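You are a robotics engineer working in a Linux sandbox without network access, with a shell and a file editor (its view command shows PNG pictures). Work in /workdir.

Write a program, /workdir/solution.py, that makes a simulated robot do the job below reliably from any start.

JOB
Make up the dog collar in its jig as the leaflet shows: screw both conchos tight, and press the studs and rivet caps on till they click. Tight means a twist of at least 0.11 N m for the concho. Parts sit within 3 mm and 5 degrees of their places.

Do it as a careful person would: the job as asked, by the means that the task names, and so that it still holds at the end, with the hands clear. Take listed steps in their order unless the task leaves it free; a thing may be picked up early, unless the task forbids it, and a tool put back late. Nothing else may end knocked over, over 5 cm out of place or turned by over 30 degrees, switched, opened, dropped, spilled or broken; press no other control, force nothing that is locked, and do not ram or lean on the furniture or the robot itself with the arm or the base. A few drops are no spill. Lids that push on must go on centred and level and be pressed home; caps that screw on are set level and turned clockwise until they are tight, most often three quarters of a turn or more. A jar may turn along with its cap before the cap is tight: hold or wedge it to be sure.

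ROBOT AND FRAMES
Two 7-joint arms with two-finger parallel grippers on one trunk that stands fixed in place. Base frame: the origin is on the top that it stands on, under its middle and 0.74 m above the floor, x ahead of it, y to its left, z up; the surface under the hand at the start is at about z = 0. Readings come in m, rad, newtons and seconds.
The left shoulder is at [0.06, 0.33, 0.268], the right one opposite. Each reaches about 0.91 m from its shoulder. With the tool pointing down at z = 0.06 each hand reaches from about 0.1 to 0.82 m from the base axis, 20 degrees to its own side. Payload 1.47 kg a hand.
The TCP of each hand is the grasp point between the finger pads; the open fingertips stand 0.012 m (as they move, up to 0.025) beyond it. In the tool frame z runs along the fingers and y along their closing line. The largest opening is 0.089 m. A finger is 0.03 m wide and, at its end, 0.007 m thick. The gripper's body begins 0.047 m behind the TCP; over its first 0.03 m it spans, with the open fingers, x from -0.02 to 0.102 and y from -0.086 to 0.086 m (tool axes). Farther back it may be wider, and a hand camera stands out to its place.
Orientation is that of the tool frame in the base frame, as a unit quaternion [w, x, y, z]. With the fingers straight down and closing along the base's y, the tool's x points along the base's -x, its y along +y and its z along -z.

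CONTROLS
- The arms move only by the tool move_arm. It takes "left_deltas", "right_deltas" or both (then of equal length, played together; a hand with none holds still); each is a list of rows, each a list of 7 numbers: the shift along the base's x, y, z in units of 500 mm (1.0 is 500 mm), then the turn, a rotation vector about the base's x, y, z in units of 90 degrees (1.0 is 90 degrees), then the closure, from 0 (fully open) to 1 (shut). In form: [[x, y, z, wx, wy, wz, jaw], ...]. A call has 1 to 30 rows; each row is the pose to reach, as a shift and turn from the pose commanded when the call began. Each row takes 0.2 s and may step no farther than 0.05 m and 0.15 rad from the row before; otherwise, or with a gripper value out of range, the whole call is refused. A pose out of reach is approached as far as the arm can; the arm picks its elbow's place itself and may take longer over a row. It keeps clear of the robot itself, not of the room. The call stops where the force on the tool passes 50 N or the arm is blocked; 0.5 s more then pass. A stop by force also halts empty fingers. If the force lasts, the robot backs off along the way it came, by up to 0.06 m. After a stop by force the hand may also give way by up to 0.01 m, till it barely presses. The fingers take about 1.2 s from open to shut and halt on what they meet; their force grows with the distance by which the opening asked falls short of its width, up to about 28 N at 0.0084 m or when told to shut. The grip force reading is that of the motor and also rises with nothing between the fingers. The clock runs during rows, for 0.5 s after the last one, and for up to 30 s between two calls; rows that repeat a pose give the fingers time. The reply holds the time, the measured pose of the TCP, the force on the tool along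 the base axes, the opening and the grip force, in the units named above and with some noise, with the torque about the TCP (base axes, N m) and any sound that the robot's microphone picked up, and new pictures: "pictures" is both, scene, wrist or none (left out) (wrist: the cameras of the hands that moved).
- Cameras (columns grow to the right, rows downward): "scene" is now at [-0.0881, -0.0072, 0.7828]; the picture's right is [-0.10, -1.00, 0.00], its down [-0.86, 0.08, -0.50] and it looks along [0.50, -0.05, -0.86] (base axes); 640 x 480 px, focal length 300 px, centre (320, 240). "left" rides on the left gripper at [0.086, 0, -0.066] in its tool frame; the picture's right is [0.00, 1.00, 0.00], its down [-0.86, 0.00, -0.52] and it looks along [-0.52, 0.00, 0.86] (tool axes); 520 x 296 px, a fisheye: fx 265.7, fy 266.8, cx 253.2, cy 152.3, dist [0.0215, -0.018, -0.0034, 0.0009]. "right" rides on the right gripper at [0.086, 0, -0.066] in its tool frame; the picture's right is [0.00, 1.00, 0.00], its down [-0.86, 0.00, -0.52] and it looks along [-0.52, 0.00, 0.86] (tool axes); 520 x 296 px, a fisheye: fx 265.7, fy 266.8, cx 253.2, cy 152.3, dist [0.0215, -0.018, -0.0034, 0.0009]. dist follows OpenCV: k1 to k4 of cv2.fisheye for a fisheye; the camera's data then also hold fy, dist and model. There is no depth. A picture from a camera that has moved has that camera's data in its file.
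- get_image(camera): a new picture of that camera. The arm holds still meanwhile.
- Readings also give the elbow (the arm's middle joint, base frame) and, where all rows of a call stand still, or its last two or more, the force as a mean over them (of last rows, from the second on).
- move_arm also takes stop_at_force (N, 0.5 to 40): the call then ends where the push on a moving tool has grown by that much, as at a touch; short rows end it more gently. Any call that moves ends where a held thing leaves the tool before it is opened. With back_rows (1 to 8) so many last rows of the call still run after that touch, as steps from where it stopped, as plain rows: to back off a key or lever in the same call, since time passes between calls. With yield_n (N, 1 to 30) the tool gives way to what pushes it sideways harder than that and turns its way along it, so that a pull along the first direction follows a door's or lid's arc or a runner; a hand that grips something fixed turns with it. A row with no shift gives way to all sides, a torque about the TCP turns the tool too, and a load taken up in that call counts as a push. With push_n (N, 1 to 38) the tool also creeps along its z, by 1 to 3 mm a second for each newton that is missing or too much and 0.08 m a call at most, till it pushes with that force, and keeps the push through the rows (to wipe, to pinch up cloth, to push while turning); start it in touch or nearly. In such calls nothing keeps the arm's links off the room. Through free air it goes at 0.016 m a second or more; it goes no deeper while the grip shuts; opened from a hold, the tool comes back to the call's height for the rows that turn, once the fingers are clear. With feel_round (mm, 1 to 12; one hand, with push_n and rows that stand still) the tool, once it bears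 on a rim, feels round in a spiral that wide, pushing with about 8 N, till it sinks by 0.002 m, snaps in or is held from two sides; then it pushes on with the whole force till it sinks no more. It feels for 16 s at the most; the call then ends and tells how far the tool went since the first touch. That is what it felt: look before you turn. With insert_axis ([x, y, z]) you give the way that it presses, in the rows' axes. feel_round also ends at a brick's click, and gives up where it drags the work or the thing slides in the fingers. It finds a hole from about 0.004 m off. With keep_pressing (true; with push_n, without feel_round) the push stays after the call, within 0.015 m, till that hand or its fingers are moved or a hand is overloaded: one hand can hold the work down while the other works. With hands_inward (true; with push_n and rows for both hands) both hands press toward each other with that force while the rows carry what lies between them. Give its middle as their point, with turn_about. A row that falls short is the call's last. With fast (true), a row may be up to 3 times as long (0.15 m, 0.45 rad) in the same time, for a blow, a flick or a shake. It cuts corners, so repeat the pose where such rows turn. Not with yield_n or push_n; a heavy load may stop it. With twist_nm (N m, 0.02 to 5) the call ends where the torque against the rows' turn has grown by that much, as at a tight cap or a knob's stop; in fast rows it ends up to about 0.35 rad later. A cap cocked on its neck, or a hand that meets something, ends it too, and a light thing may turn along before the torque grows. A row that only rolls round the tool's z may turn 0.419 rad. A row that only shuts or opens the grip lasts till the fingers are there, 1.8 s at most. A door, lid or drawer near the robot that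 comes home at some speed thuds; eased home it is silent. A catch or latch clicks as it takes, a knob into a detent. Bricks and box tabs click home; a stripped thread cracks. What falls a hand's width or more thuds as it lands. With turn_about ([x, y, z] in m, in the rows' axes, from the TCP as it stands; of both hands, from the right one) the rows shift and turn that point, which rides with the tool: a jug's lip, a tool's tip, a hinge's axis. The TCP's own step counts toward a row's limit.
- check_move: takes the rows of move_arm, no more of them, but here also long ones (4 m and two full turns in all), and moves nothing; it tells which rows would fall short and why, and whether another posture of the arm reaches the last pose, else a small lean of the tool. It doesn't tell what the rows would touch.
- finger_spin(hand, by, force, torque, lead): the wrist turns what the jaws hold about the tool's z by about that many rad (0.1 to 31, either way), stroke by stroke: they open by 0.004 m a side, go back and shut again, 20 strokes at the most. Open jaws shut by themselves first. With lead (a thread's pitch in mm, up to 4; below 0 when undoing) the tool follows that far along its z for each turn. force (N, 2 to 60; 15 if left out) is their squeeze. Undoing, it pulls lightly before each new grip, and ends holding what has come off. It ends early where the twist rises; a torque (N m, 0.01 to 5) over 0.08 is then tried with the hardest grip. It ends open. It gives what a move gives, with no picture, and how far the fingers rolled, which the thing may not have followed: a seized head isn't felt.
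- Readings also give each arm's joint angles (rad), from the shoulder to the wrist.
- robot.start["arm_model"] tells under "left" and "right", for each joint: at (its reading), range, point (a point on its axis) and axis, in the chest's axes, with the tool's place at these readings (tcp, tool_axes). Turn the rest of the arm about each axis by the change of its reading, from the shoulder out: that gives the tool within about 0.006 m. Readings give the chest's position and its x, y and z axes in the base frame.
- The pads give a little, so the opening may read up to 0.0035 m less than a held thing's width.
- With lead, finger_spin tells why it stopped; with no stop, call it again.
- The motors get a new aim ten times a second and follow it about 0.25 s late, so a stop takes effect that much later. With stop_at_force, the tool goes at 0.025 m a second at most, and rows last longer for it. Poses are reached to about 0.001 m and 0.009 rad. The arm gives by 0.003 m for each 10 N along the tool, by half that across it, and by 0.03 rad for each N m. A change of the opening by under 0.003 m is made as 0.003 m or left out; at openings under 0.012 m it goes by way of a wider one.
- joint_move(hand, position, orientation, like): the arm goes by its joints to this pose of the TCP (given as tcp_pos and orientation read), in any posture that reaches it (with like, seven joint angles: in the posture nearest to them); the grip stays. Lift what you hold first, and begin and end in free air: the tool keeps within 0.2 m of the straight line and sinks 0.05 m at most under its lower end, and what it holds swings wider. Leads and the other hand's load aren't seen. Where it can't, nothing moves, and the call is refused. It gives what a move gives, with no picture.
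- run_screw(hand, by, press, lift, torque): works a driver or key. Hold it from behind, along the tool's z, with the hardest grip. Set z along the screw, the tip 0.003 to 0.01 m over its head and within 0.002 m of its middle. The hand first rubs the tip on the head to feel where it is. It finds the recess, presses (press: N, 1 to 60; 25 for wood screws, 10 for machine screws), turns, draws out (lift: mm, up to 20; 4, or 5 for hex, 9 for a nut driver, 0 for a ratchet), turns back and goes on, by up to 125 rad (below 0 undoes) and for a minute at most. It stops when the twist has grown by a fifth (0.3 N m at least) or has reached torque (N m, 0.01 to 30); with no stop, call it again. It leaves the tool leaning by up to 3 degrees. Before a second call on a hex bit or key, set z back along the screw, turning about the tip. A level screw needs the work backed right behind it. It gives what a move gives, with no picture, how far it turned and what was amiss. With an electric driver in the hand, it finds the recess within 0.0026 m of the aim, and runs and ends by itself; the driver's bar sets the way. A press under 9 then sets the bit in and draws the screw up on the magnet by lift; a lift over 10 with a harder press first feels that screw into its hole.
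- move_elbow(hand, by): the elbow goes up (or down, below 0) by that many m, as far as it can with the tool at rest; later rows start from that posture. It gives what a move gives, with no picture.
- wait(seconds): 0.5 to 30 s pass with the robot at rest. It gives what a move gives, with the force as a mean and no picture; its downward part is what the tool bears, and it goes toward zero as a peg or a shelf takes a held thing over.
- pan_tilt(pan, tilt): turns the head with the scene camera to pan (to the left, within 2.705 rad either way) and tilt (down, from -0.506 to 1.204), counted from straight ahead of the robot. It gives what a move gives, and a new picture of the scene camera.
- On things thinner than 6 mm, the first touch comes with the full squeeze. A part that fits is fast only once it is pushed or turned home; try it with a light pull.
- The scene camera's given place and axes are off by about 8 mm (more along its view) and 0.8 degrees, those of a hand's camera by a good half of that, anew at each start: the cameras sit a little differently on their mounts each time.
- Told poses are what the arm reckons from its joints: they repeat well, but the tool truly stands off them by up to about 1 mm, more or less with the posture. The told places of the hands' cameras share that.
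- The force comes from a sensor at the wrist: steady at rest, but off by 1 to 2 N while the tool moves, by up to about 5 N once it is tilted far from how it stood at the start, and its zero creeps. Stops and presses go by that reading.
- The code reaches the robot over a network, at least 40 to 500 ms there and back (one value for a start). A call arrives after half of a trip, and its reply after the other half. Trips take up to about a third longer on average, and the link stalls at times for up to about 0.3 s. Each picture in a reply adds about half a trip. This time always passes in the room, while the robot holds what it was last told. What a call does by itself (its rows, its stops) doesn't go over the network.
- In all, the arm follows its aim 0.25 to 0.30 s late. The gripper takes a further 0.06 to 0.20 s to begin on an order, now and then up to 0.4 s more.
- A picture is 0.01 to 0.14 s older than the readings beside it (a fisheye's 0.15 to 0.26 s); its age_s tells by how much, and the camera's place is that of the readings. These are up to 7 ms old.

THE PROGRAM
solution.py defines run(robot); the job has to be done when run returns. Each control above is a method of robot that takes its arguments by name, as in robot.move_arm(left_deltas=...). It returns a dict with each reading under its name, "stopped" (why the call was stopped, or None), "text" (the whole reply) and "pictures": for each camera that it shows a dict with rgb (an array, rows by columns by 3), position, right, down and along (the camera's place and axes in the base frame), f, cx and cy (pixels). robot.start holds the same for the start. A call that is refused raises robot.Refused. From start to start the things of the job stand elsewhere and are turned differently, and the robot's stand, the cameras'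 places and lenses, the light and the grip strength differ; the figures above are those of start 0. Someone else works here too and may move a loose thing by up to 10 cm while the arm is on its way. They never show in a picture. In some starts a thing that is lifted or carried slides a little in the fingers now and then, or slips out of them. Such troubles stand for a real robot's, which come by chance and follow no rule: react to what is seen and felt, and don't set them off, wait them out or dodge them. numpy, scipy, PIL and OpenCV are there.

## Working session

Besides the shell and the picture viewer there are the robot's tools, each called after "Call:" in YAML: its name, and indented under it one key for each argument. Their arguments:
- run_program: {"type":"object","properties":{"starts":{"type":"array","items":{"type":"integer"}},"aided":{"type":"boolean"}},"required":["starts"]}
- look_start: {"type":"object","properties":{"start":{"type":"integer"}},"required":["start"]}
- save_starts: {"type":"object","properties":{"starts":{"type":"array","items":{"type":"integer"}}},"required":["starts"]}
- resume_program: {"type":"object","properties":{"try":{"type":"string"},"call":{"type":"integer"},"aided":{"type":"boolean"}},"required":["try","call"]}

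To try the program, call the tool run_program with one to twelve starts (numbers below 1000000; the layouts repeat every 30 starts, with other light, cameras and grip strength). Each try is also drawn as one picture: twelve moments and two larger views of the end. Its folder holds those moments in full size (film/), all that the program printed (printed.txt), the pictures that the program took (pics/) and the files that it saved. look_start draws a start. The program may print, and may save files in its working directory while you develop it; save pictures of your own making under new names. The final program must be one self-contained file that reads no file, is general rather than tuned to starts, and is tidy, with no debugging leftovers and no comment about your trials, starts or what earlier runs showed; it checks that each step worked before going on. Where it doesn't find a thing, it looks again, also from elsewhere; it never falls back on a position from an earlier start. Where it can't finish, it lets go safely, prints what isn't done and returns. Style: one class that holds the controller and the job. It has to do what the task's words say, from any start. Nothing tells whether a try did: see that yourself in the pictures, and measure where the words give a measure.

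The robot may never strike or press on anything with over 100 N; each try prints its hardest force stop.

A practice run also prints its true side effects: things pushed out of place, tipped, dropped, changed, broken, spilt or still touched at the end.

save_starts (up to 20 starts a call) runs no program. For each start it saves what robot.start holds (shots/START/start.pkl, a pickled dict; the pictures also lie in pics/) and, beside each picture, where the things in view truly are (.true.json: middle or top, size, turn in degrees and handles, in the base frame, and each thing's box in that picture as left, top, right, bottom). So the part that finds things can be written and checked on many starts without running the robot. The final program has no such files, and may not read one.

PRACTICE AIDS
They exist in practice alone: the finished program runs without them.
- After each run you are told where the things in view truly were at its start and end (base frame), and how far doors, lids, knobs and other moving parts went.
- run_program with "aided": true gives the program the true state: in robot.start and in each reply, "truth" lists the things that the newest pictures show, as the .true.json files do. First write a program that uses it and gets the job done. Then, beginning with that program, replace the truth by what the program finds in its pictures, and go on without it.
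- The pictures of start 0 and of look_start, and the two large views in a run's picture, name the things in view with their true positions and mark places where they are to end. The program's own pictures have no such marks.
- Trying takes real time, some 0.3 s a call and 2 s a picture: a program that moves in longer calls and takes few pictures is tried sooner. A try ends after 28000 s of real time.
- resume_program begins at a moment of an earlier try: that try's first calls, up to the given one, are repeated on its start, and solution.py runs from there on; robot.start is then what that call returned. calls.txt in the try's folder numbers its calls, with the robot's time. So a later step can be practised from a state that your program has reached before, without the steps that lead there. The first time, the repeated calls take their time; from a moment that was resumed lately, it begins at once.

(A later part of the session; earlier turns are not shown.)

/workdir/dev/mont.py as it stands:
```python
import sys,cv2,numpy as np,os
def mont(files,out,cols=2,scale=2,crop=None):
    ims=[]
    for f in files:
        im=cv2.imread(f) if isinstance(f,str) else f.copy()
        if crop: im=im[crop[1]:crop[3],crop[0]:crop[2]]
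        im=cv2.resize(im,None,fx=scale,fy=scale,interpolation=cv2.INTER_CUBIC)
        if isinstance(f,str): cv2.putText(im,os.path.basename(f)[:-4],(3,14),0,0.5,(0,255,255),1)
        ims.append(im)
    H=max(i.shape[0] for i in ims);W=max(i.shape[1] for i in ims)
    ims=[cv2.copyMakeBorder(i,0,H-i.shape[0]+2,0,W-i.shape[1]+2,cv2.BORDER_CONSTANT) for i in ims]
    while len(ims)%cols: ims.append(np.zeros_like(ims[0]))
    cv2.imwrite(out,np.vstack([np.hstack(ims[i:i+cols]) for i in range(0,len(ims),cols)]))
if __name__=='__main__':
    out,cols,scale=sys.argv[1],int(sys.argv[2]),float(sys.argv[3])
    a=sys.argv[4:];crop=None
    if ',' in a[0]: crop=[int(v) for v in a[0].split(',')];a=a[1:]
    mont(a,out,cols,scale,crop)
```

```bash
cd /workdir; echo 204; sed -E 's/ +/ /g' runs/030_start204/log.txt | awk '/^== 9[0-9]/{p=1} p' | grep -v "fit \|register" | cut -c1-200 | head -36;  grep -E "^ +<" runs/030_start204/log.txt | sed -E 's/ +/ /g'; echo 205; sed -E 's/ +/ /g' runs/030_start205/log.txt | grep -E "found|fallen|holds strap|let go (5|6|14)|closed 14" | cut -c1-200 | head -30
```

```text
204
== 901 t=1908 cpu=263 fasten stud on post 9
 examined 907 <stud [ 321.3 -332.8 19.4] tilt 86 az -143 q 0.36 d 0.52> TRUE stud [ 321. -332. 19.] tilt 90 yaw -145.0 err [ 0.3 -0.8 0.4]
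 closed 913 right aim [ 318.5 -334.6 40.8] at [ 318.3 -334.2 41.1] x [-0.79, -0.6, 0.09] width 14.1 for 13.6
 holds [-6.2 0. 21.3] [1.0, 0.0, 0.02] direct False margin 9.0
 let go 918 at [409.1 -27.5 36.6] lean 68 <stud [413.5 -44.3 20. ] tilt 23 az -74 q 0.36 d 0.52> F [1.8, -1.6, -0.4]
== 920 t=1951 cpu=267 fasten stud on post 9
 examined 927 <stud [412.5 -40.2 21.3] tilt 3 az -30 q 0.39 d 0.18> TRUE stud [413. -40. 21.] tilt 0 yaw 107.0 err [-0.5 -0.2 0.3]
 closed 933 right aim [412.5 -40.2 38.7] at [412.5 -40. 38.4] x [0.71, 0.7, 0.0] width 13.6 for 13.6
 holds [-0.1 0. 17.1] [0.0, 0.0, -1.0] direct True margin 9.0
 gauged 939 0.4
 felt 941 True calls 2 aim [ 261.4 -127.1 47. ] at [ 261.1 -127.3 47.6] entered<50.3 grip [-0.6 0. 17.5]
 let go 942 at [ 261.1 -127.3 47.6] lean -0 <stud [ 261.1 -128. 33.3] tilt 0 az 72 q 0.39 d 0.18> F [0.5, -0.5, 0.1]
 pressed 949 True covered True [ 0.7 -0.6 5.2] [ 0.9 -0.9 7.2]
== 949 t=2002 cpu=271 fasten stud on post 10
 examined 983 <stud [476.1 132.3 7.2] tilt 88 az 117 q 0.39 d 0.42> TRUE stud [476. 132. 7.] tilt 90 yaw 116.0 err [0.1 0.3 0.2]
 closed 989 right aim [476.2 138.7 27.8] at [476.1 138.6 28.1] x [-0.21, 0.98, 0.0] width 15.6 for 13.6
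 holds [-6.2 0. 20.9] [1.0, -0.0, -0.04] direct False margin 9.0
 let go 995 at [410.6 51.7 36.4] lean 68 <stud [402.1 66.5 20. ] tilt 20 az 120 q 0.39 d 0.42> F [0.6, -1.8, -1.9]
== 997 t=2110 cpu=287 fasten stud on post 10
 examined 1004 <stud [405. 63.8 21. ] tilt 0 az -51 q 0.37 d 0.26> TRUE stud [405. 64. 21.] tilt 0 yaw -56.0 err [-0. -0.2 0. ]
 closed 1012 left aim [404.8 63.3 38.4] at [404.7 63.6 38.4] x [0.78, 0.63, 0.0] width 14.1 for 13.6
 holds [-0.1 0. 17.4] [0.0, 0.0, -1.0] direct True margin 9.0
 gauged 1018 0.1
 felt 1020 True calls 2 aim [ 260.3 -158.7 47. ] at [ 261.1 -158.5 47.7] entered<50.3 grip [-0.3 0. 17.5]
 let go 1021 at [ 261.1 -158.5 47.7] lean -0 <stud [ 261. -158.2 33.3] tilt 0 az -18 q 0.37 d 0.26> F [1.0, 0.9, -0.8]
 pressed 1032 True covered True [ 1.7 -0.2 3.6] [0.9 1.6 8.8] [ 1.4 1. 12.4] [ 0.9 0.6 16.3] [ 0.9 0.8 20.6] [ 1.9 0.7 23.8]
END 1035 2182.0 291.0164364
 <stud [374.3 300.6 19. ] tilt 89 az 36 q 0.39 d 0.44>
 <stud [ 433.7 -305.9 18.9] tilt 90 az -44 q 0.44 d 0.28>
 <stud [498.6 177.9 7.4] tilt 86 az -116 q 0.39 d 0.44>
 <stud [476.3 133.1 6.8] tilt 90 az 114 q 0.34 d 0.43>
 <stud [ 321.4 -332.2 18.8] tilt 90 az -146 q 0.28 d 0.57>
 <cap [372. 11.3 18. ] tilt 0 az -49 q 0.57 d 0.67>
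 <cap [483.3 -76.1 6. ] tilt 0 az 65 q 0.60 d 0.75>
 <stud [ 290.3 -325.1 18.8] tilt 90 az 13 q 0.34 d 0.09>
 <concho [ 318.1 -270.2 19.3] tilt 1 az 119 q 0.62 d 0.47>
 <concho [483.7 51.3 7.4] tilt 2 az -157 q 0.73 d 0.56>
 <spool [ 229.5 -430.3 22.1] tilt 0 az 11 q 1.29 d 0.00>
 <spool [ 299.6 -430.3 22.2] tilt 1 az 34 q 1.18 d 0.00>
 <spool [ 369.9 -430.3 22.2] tilt 1 az 157 q 0.94 d 0.00>
205
 holds strap [-0. -0. 19.3] w 33 sink 2.5 lean 0.0 margin 9.0 direct True [0.0, 0.0, -1.0]
 let go 58 at [259.1 -43.7 68.3] lean 0 strap F [-0.2, 0.2, -0.5]
 fallen q 1.43 [260.7 -41.5 20.7] [ 0.1 0. -22.6] from [261.4 33.9 20. ] [0.2 0. 0. ]
 found 69 strap [260.7 -41.5 20.7] [ 0.1 0. -22.6] TRUE [261. -41. 19.] tilt 20 yaw -90.0 err [-0.3 -0.5 1.7]
 fallen q 1.45 [260.8 -41.3 21.1] [ 0.1 -0. -23. ] from [262.1 -39.8 20. ] [0.2 0. 0. ]
 found 79 strap [260.8 -41.3 21.1] [ 0.1 -0. -23. ] TRUE [261. -41. 19.] tilt 20 yaw -90.0 err [-0.2 -0.3 2.1]
 fallen q 1.39 [260.7 -41.3 20.9] [ 0. -0. -23.1] from [262.5 -39.8 20. ] [0.2 0. 0. ]
 found 89 strap [260.7 -41.3 20.9] [ 0. -0. -23.1] TRUE [261. -41. 19.] tilt 20 yaw -90.0 err [-0.3 -0.3 1.9]
 fallen q 1.43 [260.7 -41.5 20.9] [ 0.1 -0. -22.7] from [263.2 -43.9 20. ] [-0.4 0. 0. ]
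 found 99 strap [260.7 -41.5 20.9] [ 0.1 -0. -22.7] TRUE [261. -41. 19.] tilt 20 yaw -90.0 err [-0.3 -0.5 1.9]
 fallen q 1.41 [260.9 -41.4 21. ] [ 0. -0. -22.2] from [262.7 -39.4 20. ] [0.2 0. 0. ]
 found 109 strap [260.9 -41.4 21. ] [ 0. -0. -22.2] TRUE [261. -41. 19.] tilt 20 yaw -90.0 err [-0.1 -0.4 2. ]
 fallen q 1.44 [260.8 -41.4 21.3] [ 0.1 0. -23.5] from [263.3 -39.7 20. ] [0.2 0. 0. ]
 found 119 strap [260.8 -41.4 21.3] [ 0.1 0. -23.5] TRUE [261. -41. 19.] tilt 20 yaw -90.0 err [-0.2 -0.4 2.3]
 fallen q 1.54 [260.8 -41.4 20.8] [ 0. 0. -23.2] from [260.7 -39.2 20. ] [0. 0. 0.]
 found 129 strap [260.8 -41.4 20.8] [ 0. 0. -23.2] TRUE [261. -41. 19.] tilt 20 yaw -90.0 err [-0.2 -0.4 1.8]
 fallen q 1.53 [260.8 -41.4 21. ] [ 0.1 -0. -20.1] from [261.8 -40. 20. ] [0.4 0. 0. ]
 found 139 strap [260.8 -41.4 21. ] [ 0.1 -0. -20.1] TRUE [261. -41. 19.] tilt 20 yaw -90.0 err [-0.2 -0.4 2. ]
 closed 146 right aim [262.3 -73.2 40.3] at [262.4 -72.8 39.8] x [-0.0, 0.97, -0.25] width 32.0 for 32.2
 holds strap [35.4 -0. 10.4] w 32 sink -0.3 lean -0.25 margin 9.0 direct False [-0.23, -0.34, -0.91]
 fallen q 1.50 [364. -35.7 25.6] [-0.3 -0.1 -1.7] from [365.2 -42.8 20. ] [-0.2 0. 0. ]
 found 164 strap [364. -35.7 25.6] [-0.3 -0.1 -1.7] TRUE [364. -35. 24.] tilt 0 yaw -90.0 err [-0. -0.7 1.6]
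 holds strap [ 0.4 -0. 18.9] w 33 sink 2.5 lean 0.0 margin 9.0 direct True [0.0, 0.0, -1.0]
 let go 514 at [369.7 1.1 37.1] lean 68 <stud [374.1 -15.5 20. ] tilt 21 az -75 q 0.44 d 0.28> F [1.0, -0.5, -1.1]
 let go 538 at [209.9 91.9 47.4] lean -0 <stud [210. 91.4 33.3] tilt 0 az 161 q 0.46 d 0.21> F [0.5, -0.5, -1.3]
 let go 561 at [381.4 132.7 40. ] lean -4 <stud [375. 129. 20.] tilt 88 az -150 q 0.43 d 0.03> F [0.4, -0.5, -1.1]
 let go 581 at [371.5 113.9 36.8] lean 68 <stud [363. 128.7 20. ] tilt 22 az 120 q 0.48 d 0.21> F [0.7, -0.4, -1.4]
 let go 604 at [209.5 15.4 46.9] lean 0 <stud [209.5 14.6 33.3] tilt 0 az -135 q 0.48 d 0.26> F [0.1, -0.4, -1.1]
 let go 632 at [293.4 -70.6 36.9] lean 68 <stud [278.5 -79.1 20. ] tilt 22 az -150 q 0.42 d 0.15> F [-0.9, 2.0, 2.9]
 let go 655 at [208.7 -99.6 47.4] lean -0 <stud [208.7 -99.9 33.3] tilt 0 az -135 q 0.50 d 0.35> F [0.1, -0.2, 0.8]
```

```bash
cd /workdir; sed -E 's/ +/ /g' runs/030_start183/log.txt | head -28 | cut -c1-160; echo; sed -E 's/ +/ /g' runs/030_start204/log.txt | sed -n '/^== 8[0-9] /,/^== 2[0-9][0-9]/p' | grep -v "fit \|register" | cut -c1-200 | head -34; cat dev/look.py
```

```text
== 0 t=0 cpu=0 survey
 mount q 1.26 [279.8 -55. 0. ] [0. 0. 0.]
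 mount q 1.25 [279.3 -55.1 0. ] [0. 0. 0.]
 fit bright 7 q 1.27 moved [-4.2 -6.7 0. ] [-0.3 0. 0. ]
 board [279.3 -55.1 0. ] [0. 0. 0.] leaflet [ 473.7 -112.5 0. ] [ -0.2 0. -59. ] mounts [-3.3 -5.5 -2.1 -0.4 0.2 -0.6] [ 1. -1.9 -5.2 0.2 0.3 -0.2]
 <stud [ 318.5 -298.4 18.8] tilt 90 az -122 q 0.32 d 0.48>
 <stud [407.8 154.2 8.3] tilt 80 az -76 q 0.42 d 0.52>
 <stud [ 223.9 -450.1 6.8] tilt 90 az 158 q 0.24 d 0.52>
 <stud [425.9 270.6 6.8] tilt 90 az 131 q 0.27 d 0.00>
 <cap [461.1 203.2 6. ] tilt 0 az 134 q 0.47 d 0.61>
 <concho [ 394.8 -404.7 7.6] tilt 3 az -161 q 0.63 d 0.40>
 <cap [413. 86.3 6. ] tilt 0 az 83 q 0.56 d 0.63>
 <concho [438.6 -82. 7.1] tilt 0 az -127 q 0.75 d 0.40>
 <stud [ 273.5 -254.1 23.2] tilt 46 az 2 q 0.32 d 0.77>
 <stud [304.2 97.5 18.8] tilt 90 az 35 q 0.53 d 0.45>
 <spool [ 179.9 -480. 22.2] tilt 1 az 0 q 1.28 d 0.00>
 <spool [ 249.6 -480. 22.2] tilt 1 az 33 q 1.24 d 0.00>
 <spool [ 319.7 -480. 22.1] tilt 0 az 148 q 1.04 d 0.00>
== 48 t=116 cpu=111 lay strap
 fit bright 1 q 1.46 moved [-0.1 0. 0. ] [-0.1 0. 0. ]
 closed 54 right aim [362.2 -55. 44.3] at [362.3 -54.8 44.4] x [-0.0, -1.0, 0.0] width 32.8 for 33.0
 holds strap [ 0.2 0. 18.9] w 33 sink 2.5 lean 0.0 margin 9.0 direct True [0.0, 0.0, -1.0]
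 fit bright 1 q 1.44 moved [-0.1 0.2 0. ] [0. 0. 0.]
 fit bright red 1 q 0.96 moved [ 0. 1.3 -0.3] [0. 0. 0.]
 register 58 [279.3 -53.8 -0. ] [0.1 0. 0. ] change [ 0. 1.3 -0. ] [0. 0. 0.]
 felt 64 True calls 5 aim [209.4 -41.9 42.4] at [209.4 -42.7 42.2] entered<43.9 grip [ 0.1 0.1 18.9]
 let go 65 at [209.4 -42.7 42.2] lean -0 strap F [0.1, -0.2, 0.3]
 fit bright 2 q 1.28 moved [-0.5 -0.2 -1.6] [-0. -0.1 -0.8]

== 89 t=209 cpu=104 fasten cap on post 5
!! SETBACK 101 fasten examine examine the cap is not where it was expected
== 101 t=230 cpu=114 fasten cap on post 5
 examined 107 <cap [316.9 -63.1 18. ] tilt 0 az -3 q 0.62 d 0.69> TRUE cap [317. -63. 18.] tilt 0 yaw 122.0 err [-0.1 -0.1 0. ]
 closed 113 right aim [316.9 -63. 38.4] at [316.9 -62.8 38.5] x [0.98, 0.2, 0.0] width 12.8 for 12.6
 holds [-0. 0. 20.5] [0.0, 0.0, -1.0] direct False margin 9.0
 let go 118 at [341.1 -44.5 38.9] lean 0 <cap [341.1 -44.5 20. ] tilt 0 az -83 q 0.62 d 0.69> F [-0.1, -0.3, 0.8]
== 120 t=272 cpu=118 fasten cap on post 5
 examined 126 <cap [341.1 -44.6 18. ] tilt 0 az 113 q 0.59 d 0.61> TRUE cap [341. -44. 18.] tilt 0 yaw 125.0 err [ 0.1 -0.6 0. ]
 closed 132 right aim [341.1 -44.3 38.4] at [341.8 -44.6 38.4] x [-0.11, -0.99, 0.0] width 12.8 for 12.6
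 holds [-0.2 0. 20.4] [0.0, 0.0, -1.0] direct False margin 9.0
 let go 137 at [328.6 -45.1 38.5] lean -0 <cap [328.6 -44.9 20. ] tilt 0 az -52 q 0.59 d 0.61> F [-0.3, -0.3, 0.8]
== 139 t=306 cpu=122 fasten cap on post 5
 examined 145 <cap [328.5 -45.2 18. ] tilt 0 az -91 q 0.68 d 0.62> TRUE cap [328. -45. 18.] tilt 0 yaw 116.0 err [ 0.5 -0.2 0. ]
 closed 151 right aim [328.5 -45.4 38.4] at [328.5 -45.2 38.4] x [0.72, 0.69, 0.0] width 12.8 for 12.6
 holds [-0.2 0. 20.4] [0.0, 0.0, -1.0] direct False margin 9.0
 let go 156 at [329. -45.2 38.6] lean -0 <cap [328.8 -45.3 20. ] tilt 0 az 15 q 0.68 d 0.62> F [-0.3, 0.0, 0.8]
== 158 t=339 cpu=125 fasten cap on post 5
 examined 164 <cap [328.7 -44.9 18. ] tilt 0 az 30 q 0.59 d 0.58> TRUE cap [329. -45. 18.] tilt 0 yaw 102.0 err [-0.3 0.1 0. ]
 closed 170 right aim [328.5 -44.6 38.4] at [328.6 -45. 38.4] x [0.26, -0.97, 0.0] width 12.8 for 12.6
 holds [-0.4 0. 20.4] [0.0, 0.0, -1.0] direct False margin 9.0
 let go 175 at [340.8 -45.6 38.5] lean -0 <cap [340.7 -45.2 20. ] tilt 0 az -38 q 0.59 d 0.58> F [-0.3, -0.2, 0.8]
== 177 t=372 cpu=129 fasten cap on post 5
 examined 183 <cap [340.8 -45.4 18. ] tilt 0 az 173 q 0.65 d 0.58> TRUE cap [341. -45. 18.] tilt 0 yaw 102.0 err [-0.2 -0.4 0. ]
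 closed 189 right aim [341.1 -45.7 38.4] at [341.1 -45.5 38.1] x [-0.14, 0.99, 0.0] width 12.8 for 12.6
 holds [-0.2 0. 20.1] [0.0, 0.0, -1.0] direct False margin 9.0
 let go 194 at [340.9 -44.3 38.3] lean -0 <cap [340.9 -44.5 20. ] tilt 0 az 45 q 0.65 d 0.58> F [-0.2, 0.0, 0.7]
== 196 t=406 cpu=133 fasten cap on post 5
 examined 202 <cap [340.7 -44.6 18. ] tilt 0 az -69 q 0.56 d 0.65> TRUE cap [341. -44. 18.] tilt 0 yaw 94.0 err [-0.3 -0.6 0. ]
 closed 208 right aim [340.7 -44.6 38.4] at [340.6 -44.3 38.6] x [0.59, -0.81, 0.0] width 12.8 for 12.6
 holds [ 0.3 0. 20.6] [0.0, 0.0, -1.0] direct False margin 9.0
 let go 213 at [352.6 -44.6 38.6] lean 0 <cap [352.7 -44.9 20. ] tilt 0 az 60 q 0.56 d 0.65> F [-0.2, -0.2, 0.3]
== 215 t=439 cpu=137 fasten cap on post 5
"""dev: crops of a point in a run's pictures: look.py RUN x y z from to"""
from rr import *
from core import *
from mont import mont
run=sys.argv[1]; P=np.array(sys.argv[2:5],float); a,b=map(int,sys.argv[5:7]); kind=sys.argv[7] if len(sys.argv)>7 else 'stud'
R=with_pics(run); ims=[]; m=state(run,max(a,42))
for n in range(a,b+1):
    if n in R and R[n][2].get('pictures') and 'scene' not in R[n][2]['pictures']:
        v=view(R,n,m); px=project(v,P); d=np.linalg.norm(v.origin-P)
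        if d<340 and sample(v.clear,np.array([px]))[0]>0.5:
            h=int(28*266/d); c=(float(px.real),float(px.imag))
            im=cv2.resize(cv2.getRectSubPix(v.rgb,(2*h,2*h),c)[...,::-1].astype(np.uint8),(160,160),interpolation=cv2.INTER_CUBIC)
            lk=cv2.resize(cv2.getRectSubPix(likeness(v,kind).astype(np.float32),(2*h,2*h),c),(160,160))
            im=np.vstack([im,np.dstack([lk*255]*3).astype(np.uint8)]); cv2.putText(im,f'{n} {v.hand[0]} d{d:.0f}',(2,12),0,0.45,(0,255,255)); ims.append(im)
            print(n,np.median(cv2.getRectSubPix(v.rgb,(5,5),c).reshape(-1,3),0),end=' ')
ims=ims[:16]; ims+=[ims[0]*0]*(-len(ims)%8)
cv2.imwrite('/workdir/dev/out.png',np.vstack([np.hstack(ims[i:i+8]) for i in range(0,len(ims),8)]))
```

```bash
cd /workdir; wc -l dev/core_a.py dev/core_b.py dev/core.py; cat dev/patch.py; sed -n 1,330p dev/core_a.py
```

```text
   634 dev/core_a.py
  1030 dev/core_b.py
  1664 dev/core.py
  3328 total
class F:
    def __init__(s,p): s.p=p; s.s=open(p).read()
    def rep(s,a,b,n=1):
        assert s.s.count(a)==n,(s.s.count(a),a); s.s=s.s.replace(a,b)
    def span(s,a,b,new):
        i=s.s.index(a); j=s.s.index(b,i) if b else len(s.s); s.s=s.s[:i]+new+s.s[j:]
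    def save(s): open(s.p,'w').write(s.s)
A=F('/workdir/dev/core_a.py'); B=F('/workdir/dev/core_b.py')
def done():
    A.save(); B.save(); open('/workdir/dev/core.py','w').write(A.s+B.s)
"""Makes up the dog collar in its jig. Lengths are in millimetres, angles in radians."""
from itertools import compress
from types import SimpleNamespace

import cv2
import numpy as np
from scipy.sparse.csgraph import dijkstra
from scipy.spatial.transform import Rotation

# The robot

HANDS = ('left', 'right')
UP = np.array([0.0, 0.0, 1.0])
FULL_OPENING = 89.0
JOINT_COMPLIANCE = 1.2e-6
TOOL_COMPLIANCE = 0.22
TIME_ALLOWED = 6000
ELBOW_SWING = 1.2
# Elbow swing, forearm roll and wrist bend from which postures are sought; a wrist bent back reaches nearer the base.
ARM_SEEDS = [(0, 0, 0.7), (0, 1.3, 1.35), (0, -1.3, 1.35), (0.8, 0, 0.7), (-0.8, 0, 0.7),
             (0, 2.9, -0.7), (0, -2.9, -0.7)]
JOINT_MARGINS = (0.1, 0.1, 0.1, 0.02, 0.02, 0.1, 0.1)
# Both arms fold up to park; the right one, with no wall beside it, then turns its shoulder away from the jig.
FOLDED = (-0.88, -0.82, 0.0, 2.64, 0.0, 1.32)
PARKING = {'left': [FOLDED], 'right': [FOLDED, (-2.4, 0.2, 0.0, 1.4, 0.0, 1.54)]}
PARKED_RADIUS = {'left': 190, 'right': 150}
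CAMERA_OFFSET = np.array([0.0, -39.4, -101.6])
CAMERA_AXES = np.array([[0, 1, 0], [-0.8559, 0, -0.5172], [-0.5172, 0, 0.8559]]).T

# The jig, in the frame of its board: the buckle lies toward +y.

BOARD_SIZE = (117.5, 329.5)
BOARD_TOP = 12.0
STRAP_TOP = 20.0
COLLAR = (-70.0, 12.0)
# From the buckle on: place along the strap, letter on the leaflet, height of the tip.
POSTS = [(166, 'C', 29.0), (134, 'D', 25.3), (96, 'B', 28.0), (58, 'D', 25.3), (24, 'A', 27.5),
         (-24, 'A', 27.5), (-58, 'D', 25.3), (-96, 'B', 28.0), (-134, 'D', 25.3), (-166, 'D', 25.3)]
# By letter: what goes on the post, and the thickness of what lies under it on the strap.
FASTENERS = {'A': ('cap', 2), 'B': ('concho', 3), 'C': ('stud', 4), 'D': ('stud', 0)}
TIGHT = 0.15
# Wooden blocks and rests: x, y, half length, half width, top.
BLOCKS = [(x, y, 4, 14, 16) for x in (-93.5, -46.5) for y in (-213, 12, 217)]
RESTS = [(83, -115, 23, 5, 22), (83, 115, 23, 5, 22), (8, 58, 16, 3, 21), (8, 92, 16, 3, 21)]
# Whatever else stands on the board, in the form that clearance() takes.
FIXTURES = [(0, 0, 0, *BOARD_SIZE, 0, BOARD_TOP), (-70, 2, 0, 19, 300, 0, 16.5), (-70, 260, 0, 25, 32, 0, 23),
            (8, -100, 0, 0, 0, 7, 24), (8, -160, 0, 0, 0, 7, 24), (80.5, 262, 0, 7, 16, 0, 21)]
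# Room left for the walls, and for the tools and boxes that stand farther along the bench.
SURROUNDINGS = [(670, 0, 0, 300, 1500, 0, 1500), (0, 1150, 0, 1500, 300, 0, 1500)] + [
    (0, side * (start + 300), 0, 600, 300, 0, top) for side in (-1, 1) for start, top in ((475, 45), (600, 120))]

# Rings of the turned things, bore first: height from the middle, radius, weight as a crease, weight as a spot.
PROFILES = {
    'stud': [(-9, 3, 0, 1), (-9, 6.8, 0.7, 0), (-2.5, 6.8, 0.4, 0), (-1, 6.8, 0, 0), (9, 1.4, 0, 2)],
    'cap': [(-6, 3, 0, 1.5), (-6, 6.3, 0.7, 0), (0.5, 6.3, 0.3, 0), (2.5, 6.1, 0, 0), (4.6, 4.4, 0, 0),
            (5.9, 1.6, 0, 0)],
    'concho': [(-7, 3.2, 0, 1.5), (-7, 12.5, 0.7, 0), (1.7, 12.5, 0.7, 0), (3.8, 6.6, 1, 0), (6.6, 3, 0, 0)],
    'spool': [(-22, 18.5, 0, 0), (22, 18.5, 1, 0), (22, 7, 1, 0)]}
# Tilts in degrees at which they rest on a flat top, and at which they may lean on something.
RESTING_TILTS = {'stud': (0, 90, 119), 'cap': (0, 89), 'concho': (0, 90, 164, 180), 'spool': (0,)}
LEANING_TILTS = {'stud': (45, 150), 'cap': (45, 135, 180), 'concho': (33, 60, 130), 'spool': ()}
# Leans of the hand at which a part may be set down.
LEANS = np.radians(np.arange(-20, 69, 4))
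# Holds on a flat part: its offset along the tool's x, the fingertips' depth below it, and the hand's lean.
# Level fingertips ride over a thin part on a bare top; their corners catch it.
HOLDS = np.array([(offset, sink, 0) for offset in (0, -9, 9) for sink in (2.5, 1.2)]
                 + [(-12.5, -0.3, 0.25), (12.5, -0.3, -0.25)])
# Offsets along the tool's x and y at which a hole is felt for.
SEARCH = [(0, 0), (1.1, 0), (-1.1, 0), (0, 1.1), (0, -1.1), (2.2, 0), (-2.2, 0),
          (1.2, 1.2), (-1.2, 1.2), (-1.2, -1.2), (1.2, -1.2)]

# Colours as log ratios of red and of blue to green, with their spread.
TINTS = {'board': [(-0.35, 0.3, 0.25)], 'paper': [(0.06, -0.08, 0.1)], 'strap': [(0.43, -0.62, 0.16)],
         'plate': [(0.25, -1.1, 0.4)], 'rosette': [(0.88, -0.12, 0.3)], 'tab': [(0.27, -0.16, 0.14)],
         'cap': [(0.25, -1.05, 0.3)], 'stud': [(0.04, -0.05, 0.13)],
         'concho': [(0.04, -0.05, 0.13), (-0.85, -0.05, 0.25)]}
# Mixes of red, green and blue in which a thing outshines what lies around it.
TONES = {'bright': (1, 0, 0), 'dark': (0, -0.5, -0.5), 'red': (1, -1, 0), 'yellow': (-0.6, 1.3, -0.7)}
# Edge strengths are kept as whole multiples of one in this many, to save memory.
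EDGE_UNIT = 2000


# Geometry. A pose is (x, y, z, yaw, roll, pitch); most functions take stacks of their arguments.

def rotation(vector):
    return Rotation.from_rotvec(vector).as_matrix()


def unit(vectors):
    return vectors / (np.linalg.norm(vectors, axis=-1, keepdims=True) + 1e-9)


def tilted(tilt, yaw):
    return np.stack(np.broadcast_arrays(np.sin(tilt) * np.cos(yaw), np.sin(tilt) * np.sin(yaw), np.cos(tilt)), -1)


def at_height(point, z):
    return np.array([point[0], point[1], z], float)


def apart(one, other):
    """Distance in plan."""
    return np.linalg.norm(np.asarray(one)[..., :2] - np.asarray(other)[..., :2], axis=-1)


def lattice(*ranges):
    return np.stack(np.meshgrid(*ranges, indexing='ij'), -1).reshape(-1, len(ranges)).astype(float)


def frame(poses):
    return Rotation.from_euler('ZXY', np.asarray(poses)[..., 3:]).as_matrix()


def placed(points, poses):
    poses = np.asarray(poses, float)
    moved = np.reshape(points, (-1, 3)) @ frame(poses).swapaxes(-1, -2) + poses[..., None, :3]
    return moved.reshape(poses.shape[:-1] + np.shape(points))


def placed_prisms(prisms, pose):
    prisms = np.array(prisms, float)
    middles = placed(prisms[:, [0, 1, 6]], pose)
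    return np.c_[middles[:, :2], prisms[:, 2] + pose[3], prisms[:, 3:6], middles[:, 2]]


def tool_axes(heading, lean=0.0):
    """Fingers down with the camera side toward heading; a lean raises that side."""
    return (rotation(np.multiply.outer(heading, UP)) @ np.diag([1.0, -1.0, -1.0])
            @ rotation(np.multiply.outer(lean, [0.0, 1.0, 0.0])))


def fingertip(opening):
    """How far the fingertips stand beyond the TCP."""
    return np.sqrt(55.0 ** 2 - (opening / 2 - 8.5) ** 2) - 29.6


def finger_corner(opening, lean):
    """How far the fingers of a leaning hand reach below the TCP."""
    return 15 * np.abs(np.sin(lean)) + fingertip(opening) * np.cos(lean)


def hand_shape(openings):
    """Balls (x, y, z, radius) in the tool frame that cover the hand."""
    across = np.linspace(-15, 15, 7)
    finger = np.vstack([lattice(across, [0, 3.7, 7.5], [0], [0]), lattice(across, [0, 12], [-14], [0]),
                        lattice([-10, 0, 10], [6, 20], [-42], [9]), lattice([-10, 10], [32], [-74, -94], [14])])
    body = np.vstack([lattice([-10, 10], [-40, -20, 20, 40], [-52, -72], [14]),
                      lattice([35, 55, 75, 92], [-18, 0, 18], [-57, -77], [16]),
                      lattice([0], [0], [-110, -140, -170, -200, -230], [52])])
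    finger = finger + np.stack(np.broadcast_arrays(0, openings / 2, fingertip(openings), 0), -1)[..., None, :]
    return np.concatenate([finger, finger * [1, -1, 1, 1], np.broadcast_to(body, finger.shape[:-2] + body.shape)], -2)


def beside(points, prism):
    """Distance in plan from an upright prism (x, y, yaw, half length, half width, rounding, top); inside below 0."""
    x, y, yaw, length, width, radius, _ = prism
    dx, dy = points[..., 0] - x, points[..., 1] - y
    along = np.abs(dx * np.cos(yaw) + dy * np.sin(yaw)) - length
    across = np.abs(dy * np.cos(yaw) - dx * np.sin(yaw)) - width
    return np.hypot(np.maximum(along, 0), np.maximum(across, 0)) + np.minimum(np.maximum(along, across), 0) - radius


def clearance(points, radii, prisms):
    """Least gap, up to 40, between balls (..., n, 3) and prisms.

    Heights are known better than places, so a gap under a bare point counts sixfold.
    """
    gaps = np.full(points.shape[:-1], 40.0) + radii
    scale = np.where(np.asarray(radii) > 0, 1.0, 6.0)
    low, high = points.reshape(-1, 3).min(0), points.reshape(-1, 3).max(0)
    for prism in prisms:
        if beside((low + high) / 2, prism) < apart(low, high) / 2 + 40 + np.max(radii):
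            above = np.maximum(points[..., 2] - prism[6], 0) * scale
            gaps = np.minimum(gaps, np.hypot(np.maximum(beside(points, prism), 0), above))
    return (gaps - radii).min(-1)


def hand_gap(positions, axes, openings, prisms):
    shape = hand_shape(openings).astype(np.float32)
    points = np.asarray(positions)[:, None] + shape[..., :3] @ np.asarray(axes).swapaxes(-1, -2)
    return clearance(points.astype(np.float32), shape[..., 3], np.float32(prisms))


def extent(kind, axes, toward):
    """How far a turned thing reaches from its middle in a direction."""
    height, radius, _, _ = np.array(PROFILES[kind], float).T
    cos = np.sum(axes * toward, -1)[..., None]
    return np.max(height * cos + radius * np.sqrt(np.maximum(1 - cos ** 2, 0)), -1)


def footprint(part):
    """The prism round a turned thing."""
    yaw = np.arctan2(part.axis[1], part.axis[0])
    ahead, left, behind, top = extent(part.kind, part.axis, tilted(np.pi / 2 * np.array([1, 1, 1, 0]),
                                                                   yaw + np.pi / 2 * np.arange(4)))
    rounding = min(ahead, left) * part.axis[2] ** 4
    return (*(part.centre + tilted(np.pi / 2, yaw) * (ahead - behind) / 2)[:2], yaw,
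            (ahead + behind) / 2 - rounding, left - rounding, rounding, part.centre[2] + top)


def landing(kind, centres, axes, widths, leans):
    """The TCP's height at which a part, given in the tool frame, is let go at a lean, and how badly it lands.

    Best it lands upright; on its side it is half way there.
    """
    down = tilted(leans, np.pi)
    lowest = np.sum(centres * down, -1) + extent(kind, axes, down)
    corner = finger_corner(widths, leans) + 0.7
    tilt = np.degrees(np.arccos(np.clip(-np.sum(axes * down, -1), -1, 1)))
    cost = np.minimum(0.04 * tilt + 0.5 * np.maximum(tilt - 25, 0), 12 + 0.3 * np.abs(tilt - 90))
    return np.maximum(lowest, corner), cost + 2 * np.maximum(corner - lowest, 0) + 0.5 * np.abs(leans)


def grounds(point, prisms):
    """Heights of the tops that a thing near a point may rest on."""
    inside = np.array([beside(np.asarray(point), prism) for prism in prisms])
    tops = prisms[:, 6]
    return np.unique(tops[(inside < 8) & (tops < 27) & (tops >= tops[inside < -14].max())])


# Outlines: short segments (n, 2, 3) that keep the thing on their left.

def polyline(corners, z, step):
    runs = [np.linspace(a, b, int(np.ceil(apart(a, b) / step)) + 1) for a, b in zip(corners, corners[1:])]
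    return np.insert(np.vstack([np.stack([run[:-1], run[1:]], 1) for run in runs]), 2, z, axis=2)


def rectangle(x, y, half_x, half_y, z, step=5.0):
    return polyline(np.array([[1, 1], [-1, 1], [-1, -1], [1, -1], [1, 1]]) * [half_x, half_y] + [x, y], z, step)


def circle(y, radius, count):
    """Round a disc, or with a negative count round a hole."""
    angles = np.linspace(0, 2 * np.pi, abs(count) + 1) * np.sign(count)
    corners = tilted(np.pi / 2, angles) * radius / np.cos(np.pi / count) + [0, y, 0]
    return np.stack([corners[:-1], corners[1:]], 1)


def drawing(tone, rim, skirt, holes=()):
    """A flat thing's edges; where its side shows, the rim appears lower by the skirt."""
    segments = np.vstack([rim, *(circle(y, 2.8, -8) for y in holes)])
    return SimpleNamespace(tone=tone, rim=rim, segments=segments, skirt=skirt * (np.arange(len(segments)) < len(rim)))


def joined(*models):
    """One drawing from pairs of a drawing and its place."""
    return SimpleNamespace(tone=models[0][0].tone, skirt=np.concatenate([model.skirt for model, _ in models]),
                           segments=np.vstack([model.segments + place for model, place in models]))


def wood():
    return drawing('bright', np.vstack([rectangle(*block, 4) for block in BLOCKS + RESTS]), 2)


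def leaflet_card():
    """The lower edges of the leaflet, from the middle of its foot."""
    return drawing('bright', polyline(np.array([[170, 210], [0, 210], [0, -210], [170, -210]]), 0, 20), 0)


def make_flat(name, post):
    """A flat part that goes over the posts, with its places on the board (of its top) and the ways to grip it.

    A grip is the heading of the hand, the width, and the place of the pads along the part.
    """
    x, y = COLLAR
    quarter, eighths = np.pi / 2, np.arange(8) * np.pi / 4
    if name == 'strap':
        flat = SimpleNamespace(
            look=drawing('bright', rectangle(0, 0, 16.5, 200, 0, 10), 1.7, [place for place, _, _ in POSTS]),
            thickness=3.5, rack=(83, 0, 25.5), seat=(x, y, STRAP_TOP), turns=(0, np.pi),
            prisms=[(0, 0, 0, 16.5, 200, 0, 0)],
            grips=lattice([quarter, -quarter], [33], [0, -25, 25, -50, 50, -80, 80]))
    elif name == 'plate':
        flat = SimpleNamespace(
            look=drawing('yellow', rectangle(0, 0, 11, 36.3, 0), 1, (-24, 24)),
            thickness=2, rack=(8, 75, 23), seat=(x, y, STRAP_TOP + 2), turns=(0, np.pi),
            prisms=[(0, 0, 0, 11, 36.3, 0, 0)],
            grips=np.vstack([lattice([0, np.pi], [72.6], [0]), lattice([quarter, -quarter], [22], [0, -24, 24])]))
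    elif name == 'rosette':
        flat = SimpleNamespace(
            look=drawing('red', circle(0, 17.5, 24), 2.5, [0]),
            thickness=3, rack=(8, -100 if post > 0 else -160, 24), seat=(x, y + post, STRAP_TOP + 3), turns=eighths,
            prisms=[(0, 0, 0, 0, 0, 18, 0)], grips=lattice(eighths, [35.5], [0]))
    else:
        flat = SimpleNamespace(
            look=drawing('dark', polyline(np.array([[-11, 10], [-11, -20], [11, -20], [11, 10]]), 0, 3), 4),
            thickness=4, rack=(80.5, 262, 25), seat=(x, y + post + 10, STRAP_TOP + 4), turns=[0],
            prisms=[(0, 0, 0, 11, 20, 0, 0), (0, 15, 0, 14, 3, 0, 26)],
            grips=np.vstack([lattice([quarter, -quarter], [22], [-14]), lattice([0, np.pi], [40], [0])]))
    flat.name, flat.pose, flat.done = name, None, False
    # The changes of pose that move its rim by a millimetre.
    half_x, half_y, _ = np.abs(flat.look.rim).max((0, 1))
    flat.sway = np.array([1, 1, 1, (name != 'rosette') / half_y, 1 / half_y, 1 / half_x])
    return flat


def contour(kind, centres, axes, eye, count):
    """Segments and weights of the outline, and of the bright spots, that turned things show to an eye."""
    height, radius, crease, spot = np.array(PROFILES[kind], float).T
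    outward = unit(np.c_[np.r_[-1, -np.diff(radius), 1], np.r_[0, np.diff(height), 0]])
    sight = unit(eye - centres)
    cos = np.sum(sight * axes, -1)[:, None]
    sin = np.sqrt(np.maximum(1 - cos ** 2, 1e-9))
    near = (sight - cos * axes) / sin
    frames = np.stack([near, np.cross(axes, near), axes], 1)
    rings = np.vstack(np.multiply.outer(radius, circle(0, 1, count)) + np.outer(height, UP)[:, None, None])
    bearings = (np.arange(count) + 0.5) * 2 * np.pi / count
    facing = np.clip(0.5 + 6 * ((cos * outward[:, 0])[..., None]
                                + (sin * outward[:, 1])[..., None] * np.cos(bearings)), 0, 1)
    below, above = facing[:, :-1], facing[:, 1:]
    shown = np.abs(below - above) + below * above * crease[:, None]
    spots = np.where(height[:, None] < 0, below, above) * spot[:, None] * np.abs(cos[..., None])
    grazing = -cos * outward[1:-1, 0] / (sin * outward[1:-1, 1] + 1e-6)
    turn = np.arccos(np.clip(grazing, -1, 1))[..., None, None, None] * np.array([1, -1])[:, None, None]
    shares = np.array([[0, 1], [1, 2], [2, 3]]) / 3
    r, h = (value[:-1, None, None, None] + np.diff(value)[:, None, None, None] * shares for value in (radius, height))
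    limbs = np.stack(np.broadcast_arrays(r * np.cos(turn), r * np.sin(turn), h), -1).reshape(len(cos), -1, 2, 3)
    local = np.concatenate([np.broadcast_to(rings, (len(cos), *rings.shape)), limbs], 1)
    steps = local[:, :, 1] - local[:, :, 0]
    lengths = np.hypot(steps[..., 1], steps[..., 0] * cos - steps[..., 2] * sin)
    weights = np.c_[shown.reshape(len(cos), -1), np.repeat(np.abs(grazing) < 1, 6, 1)] * lengths
    segments = (local.reshape(len(cos), -1, 3) @ frames + centres[:, None]).reshape(local.shape)
    marked = np.flatnonzero(np.repeat(spot, count))
    return (segments, weights), (segments[:, marked], spots.reshape(len(cos), -1)[:, marked] * lengths[:, marked])


# Pictures. Pixels are complex numbers: column + i * row.

def make_view(picture):
    left, _, right = np.linalg.svd(np.array([picture['right'], picture['down'], picture['along']]).T)
```

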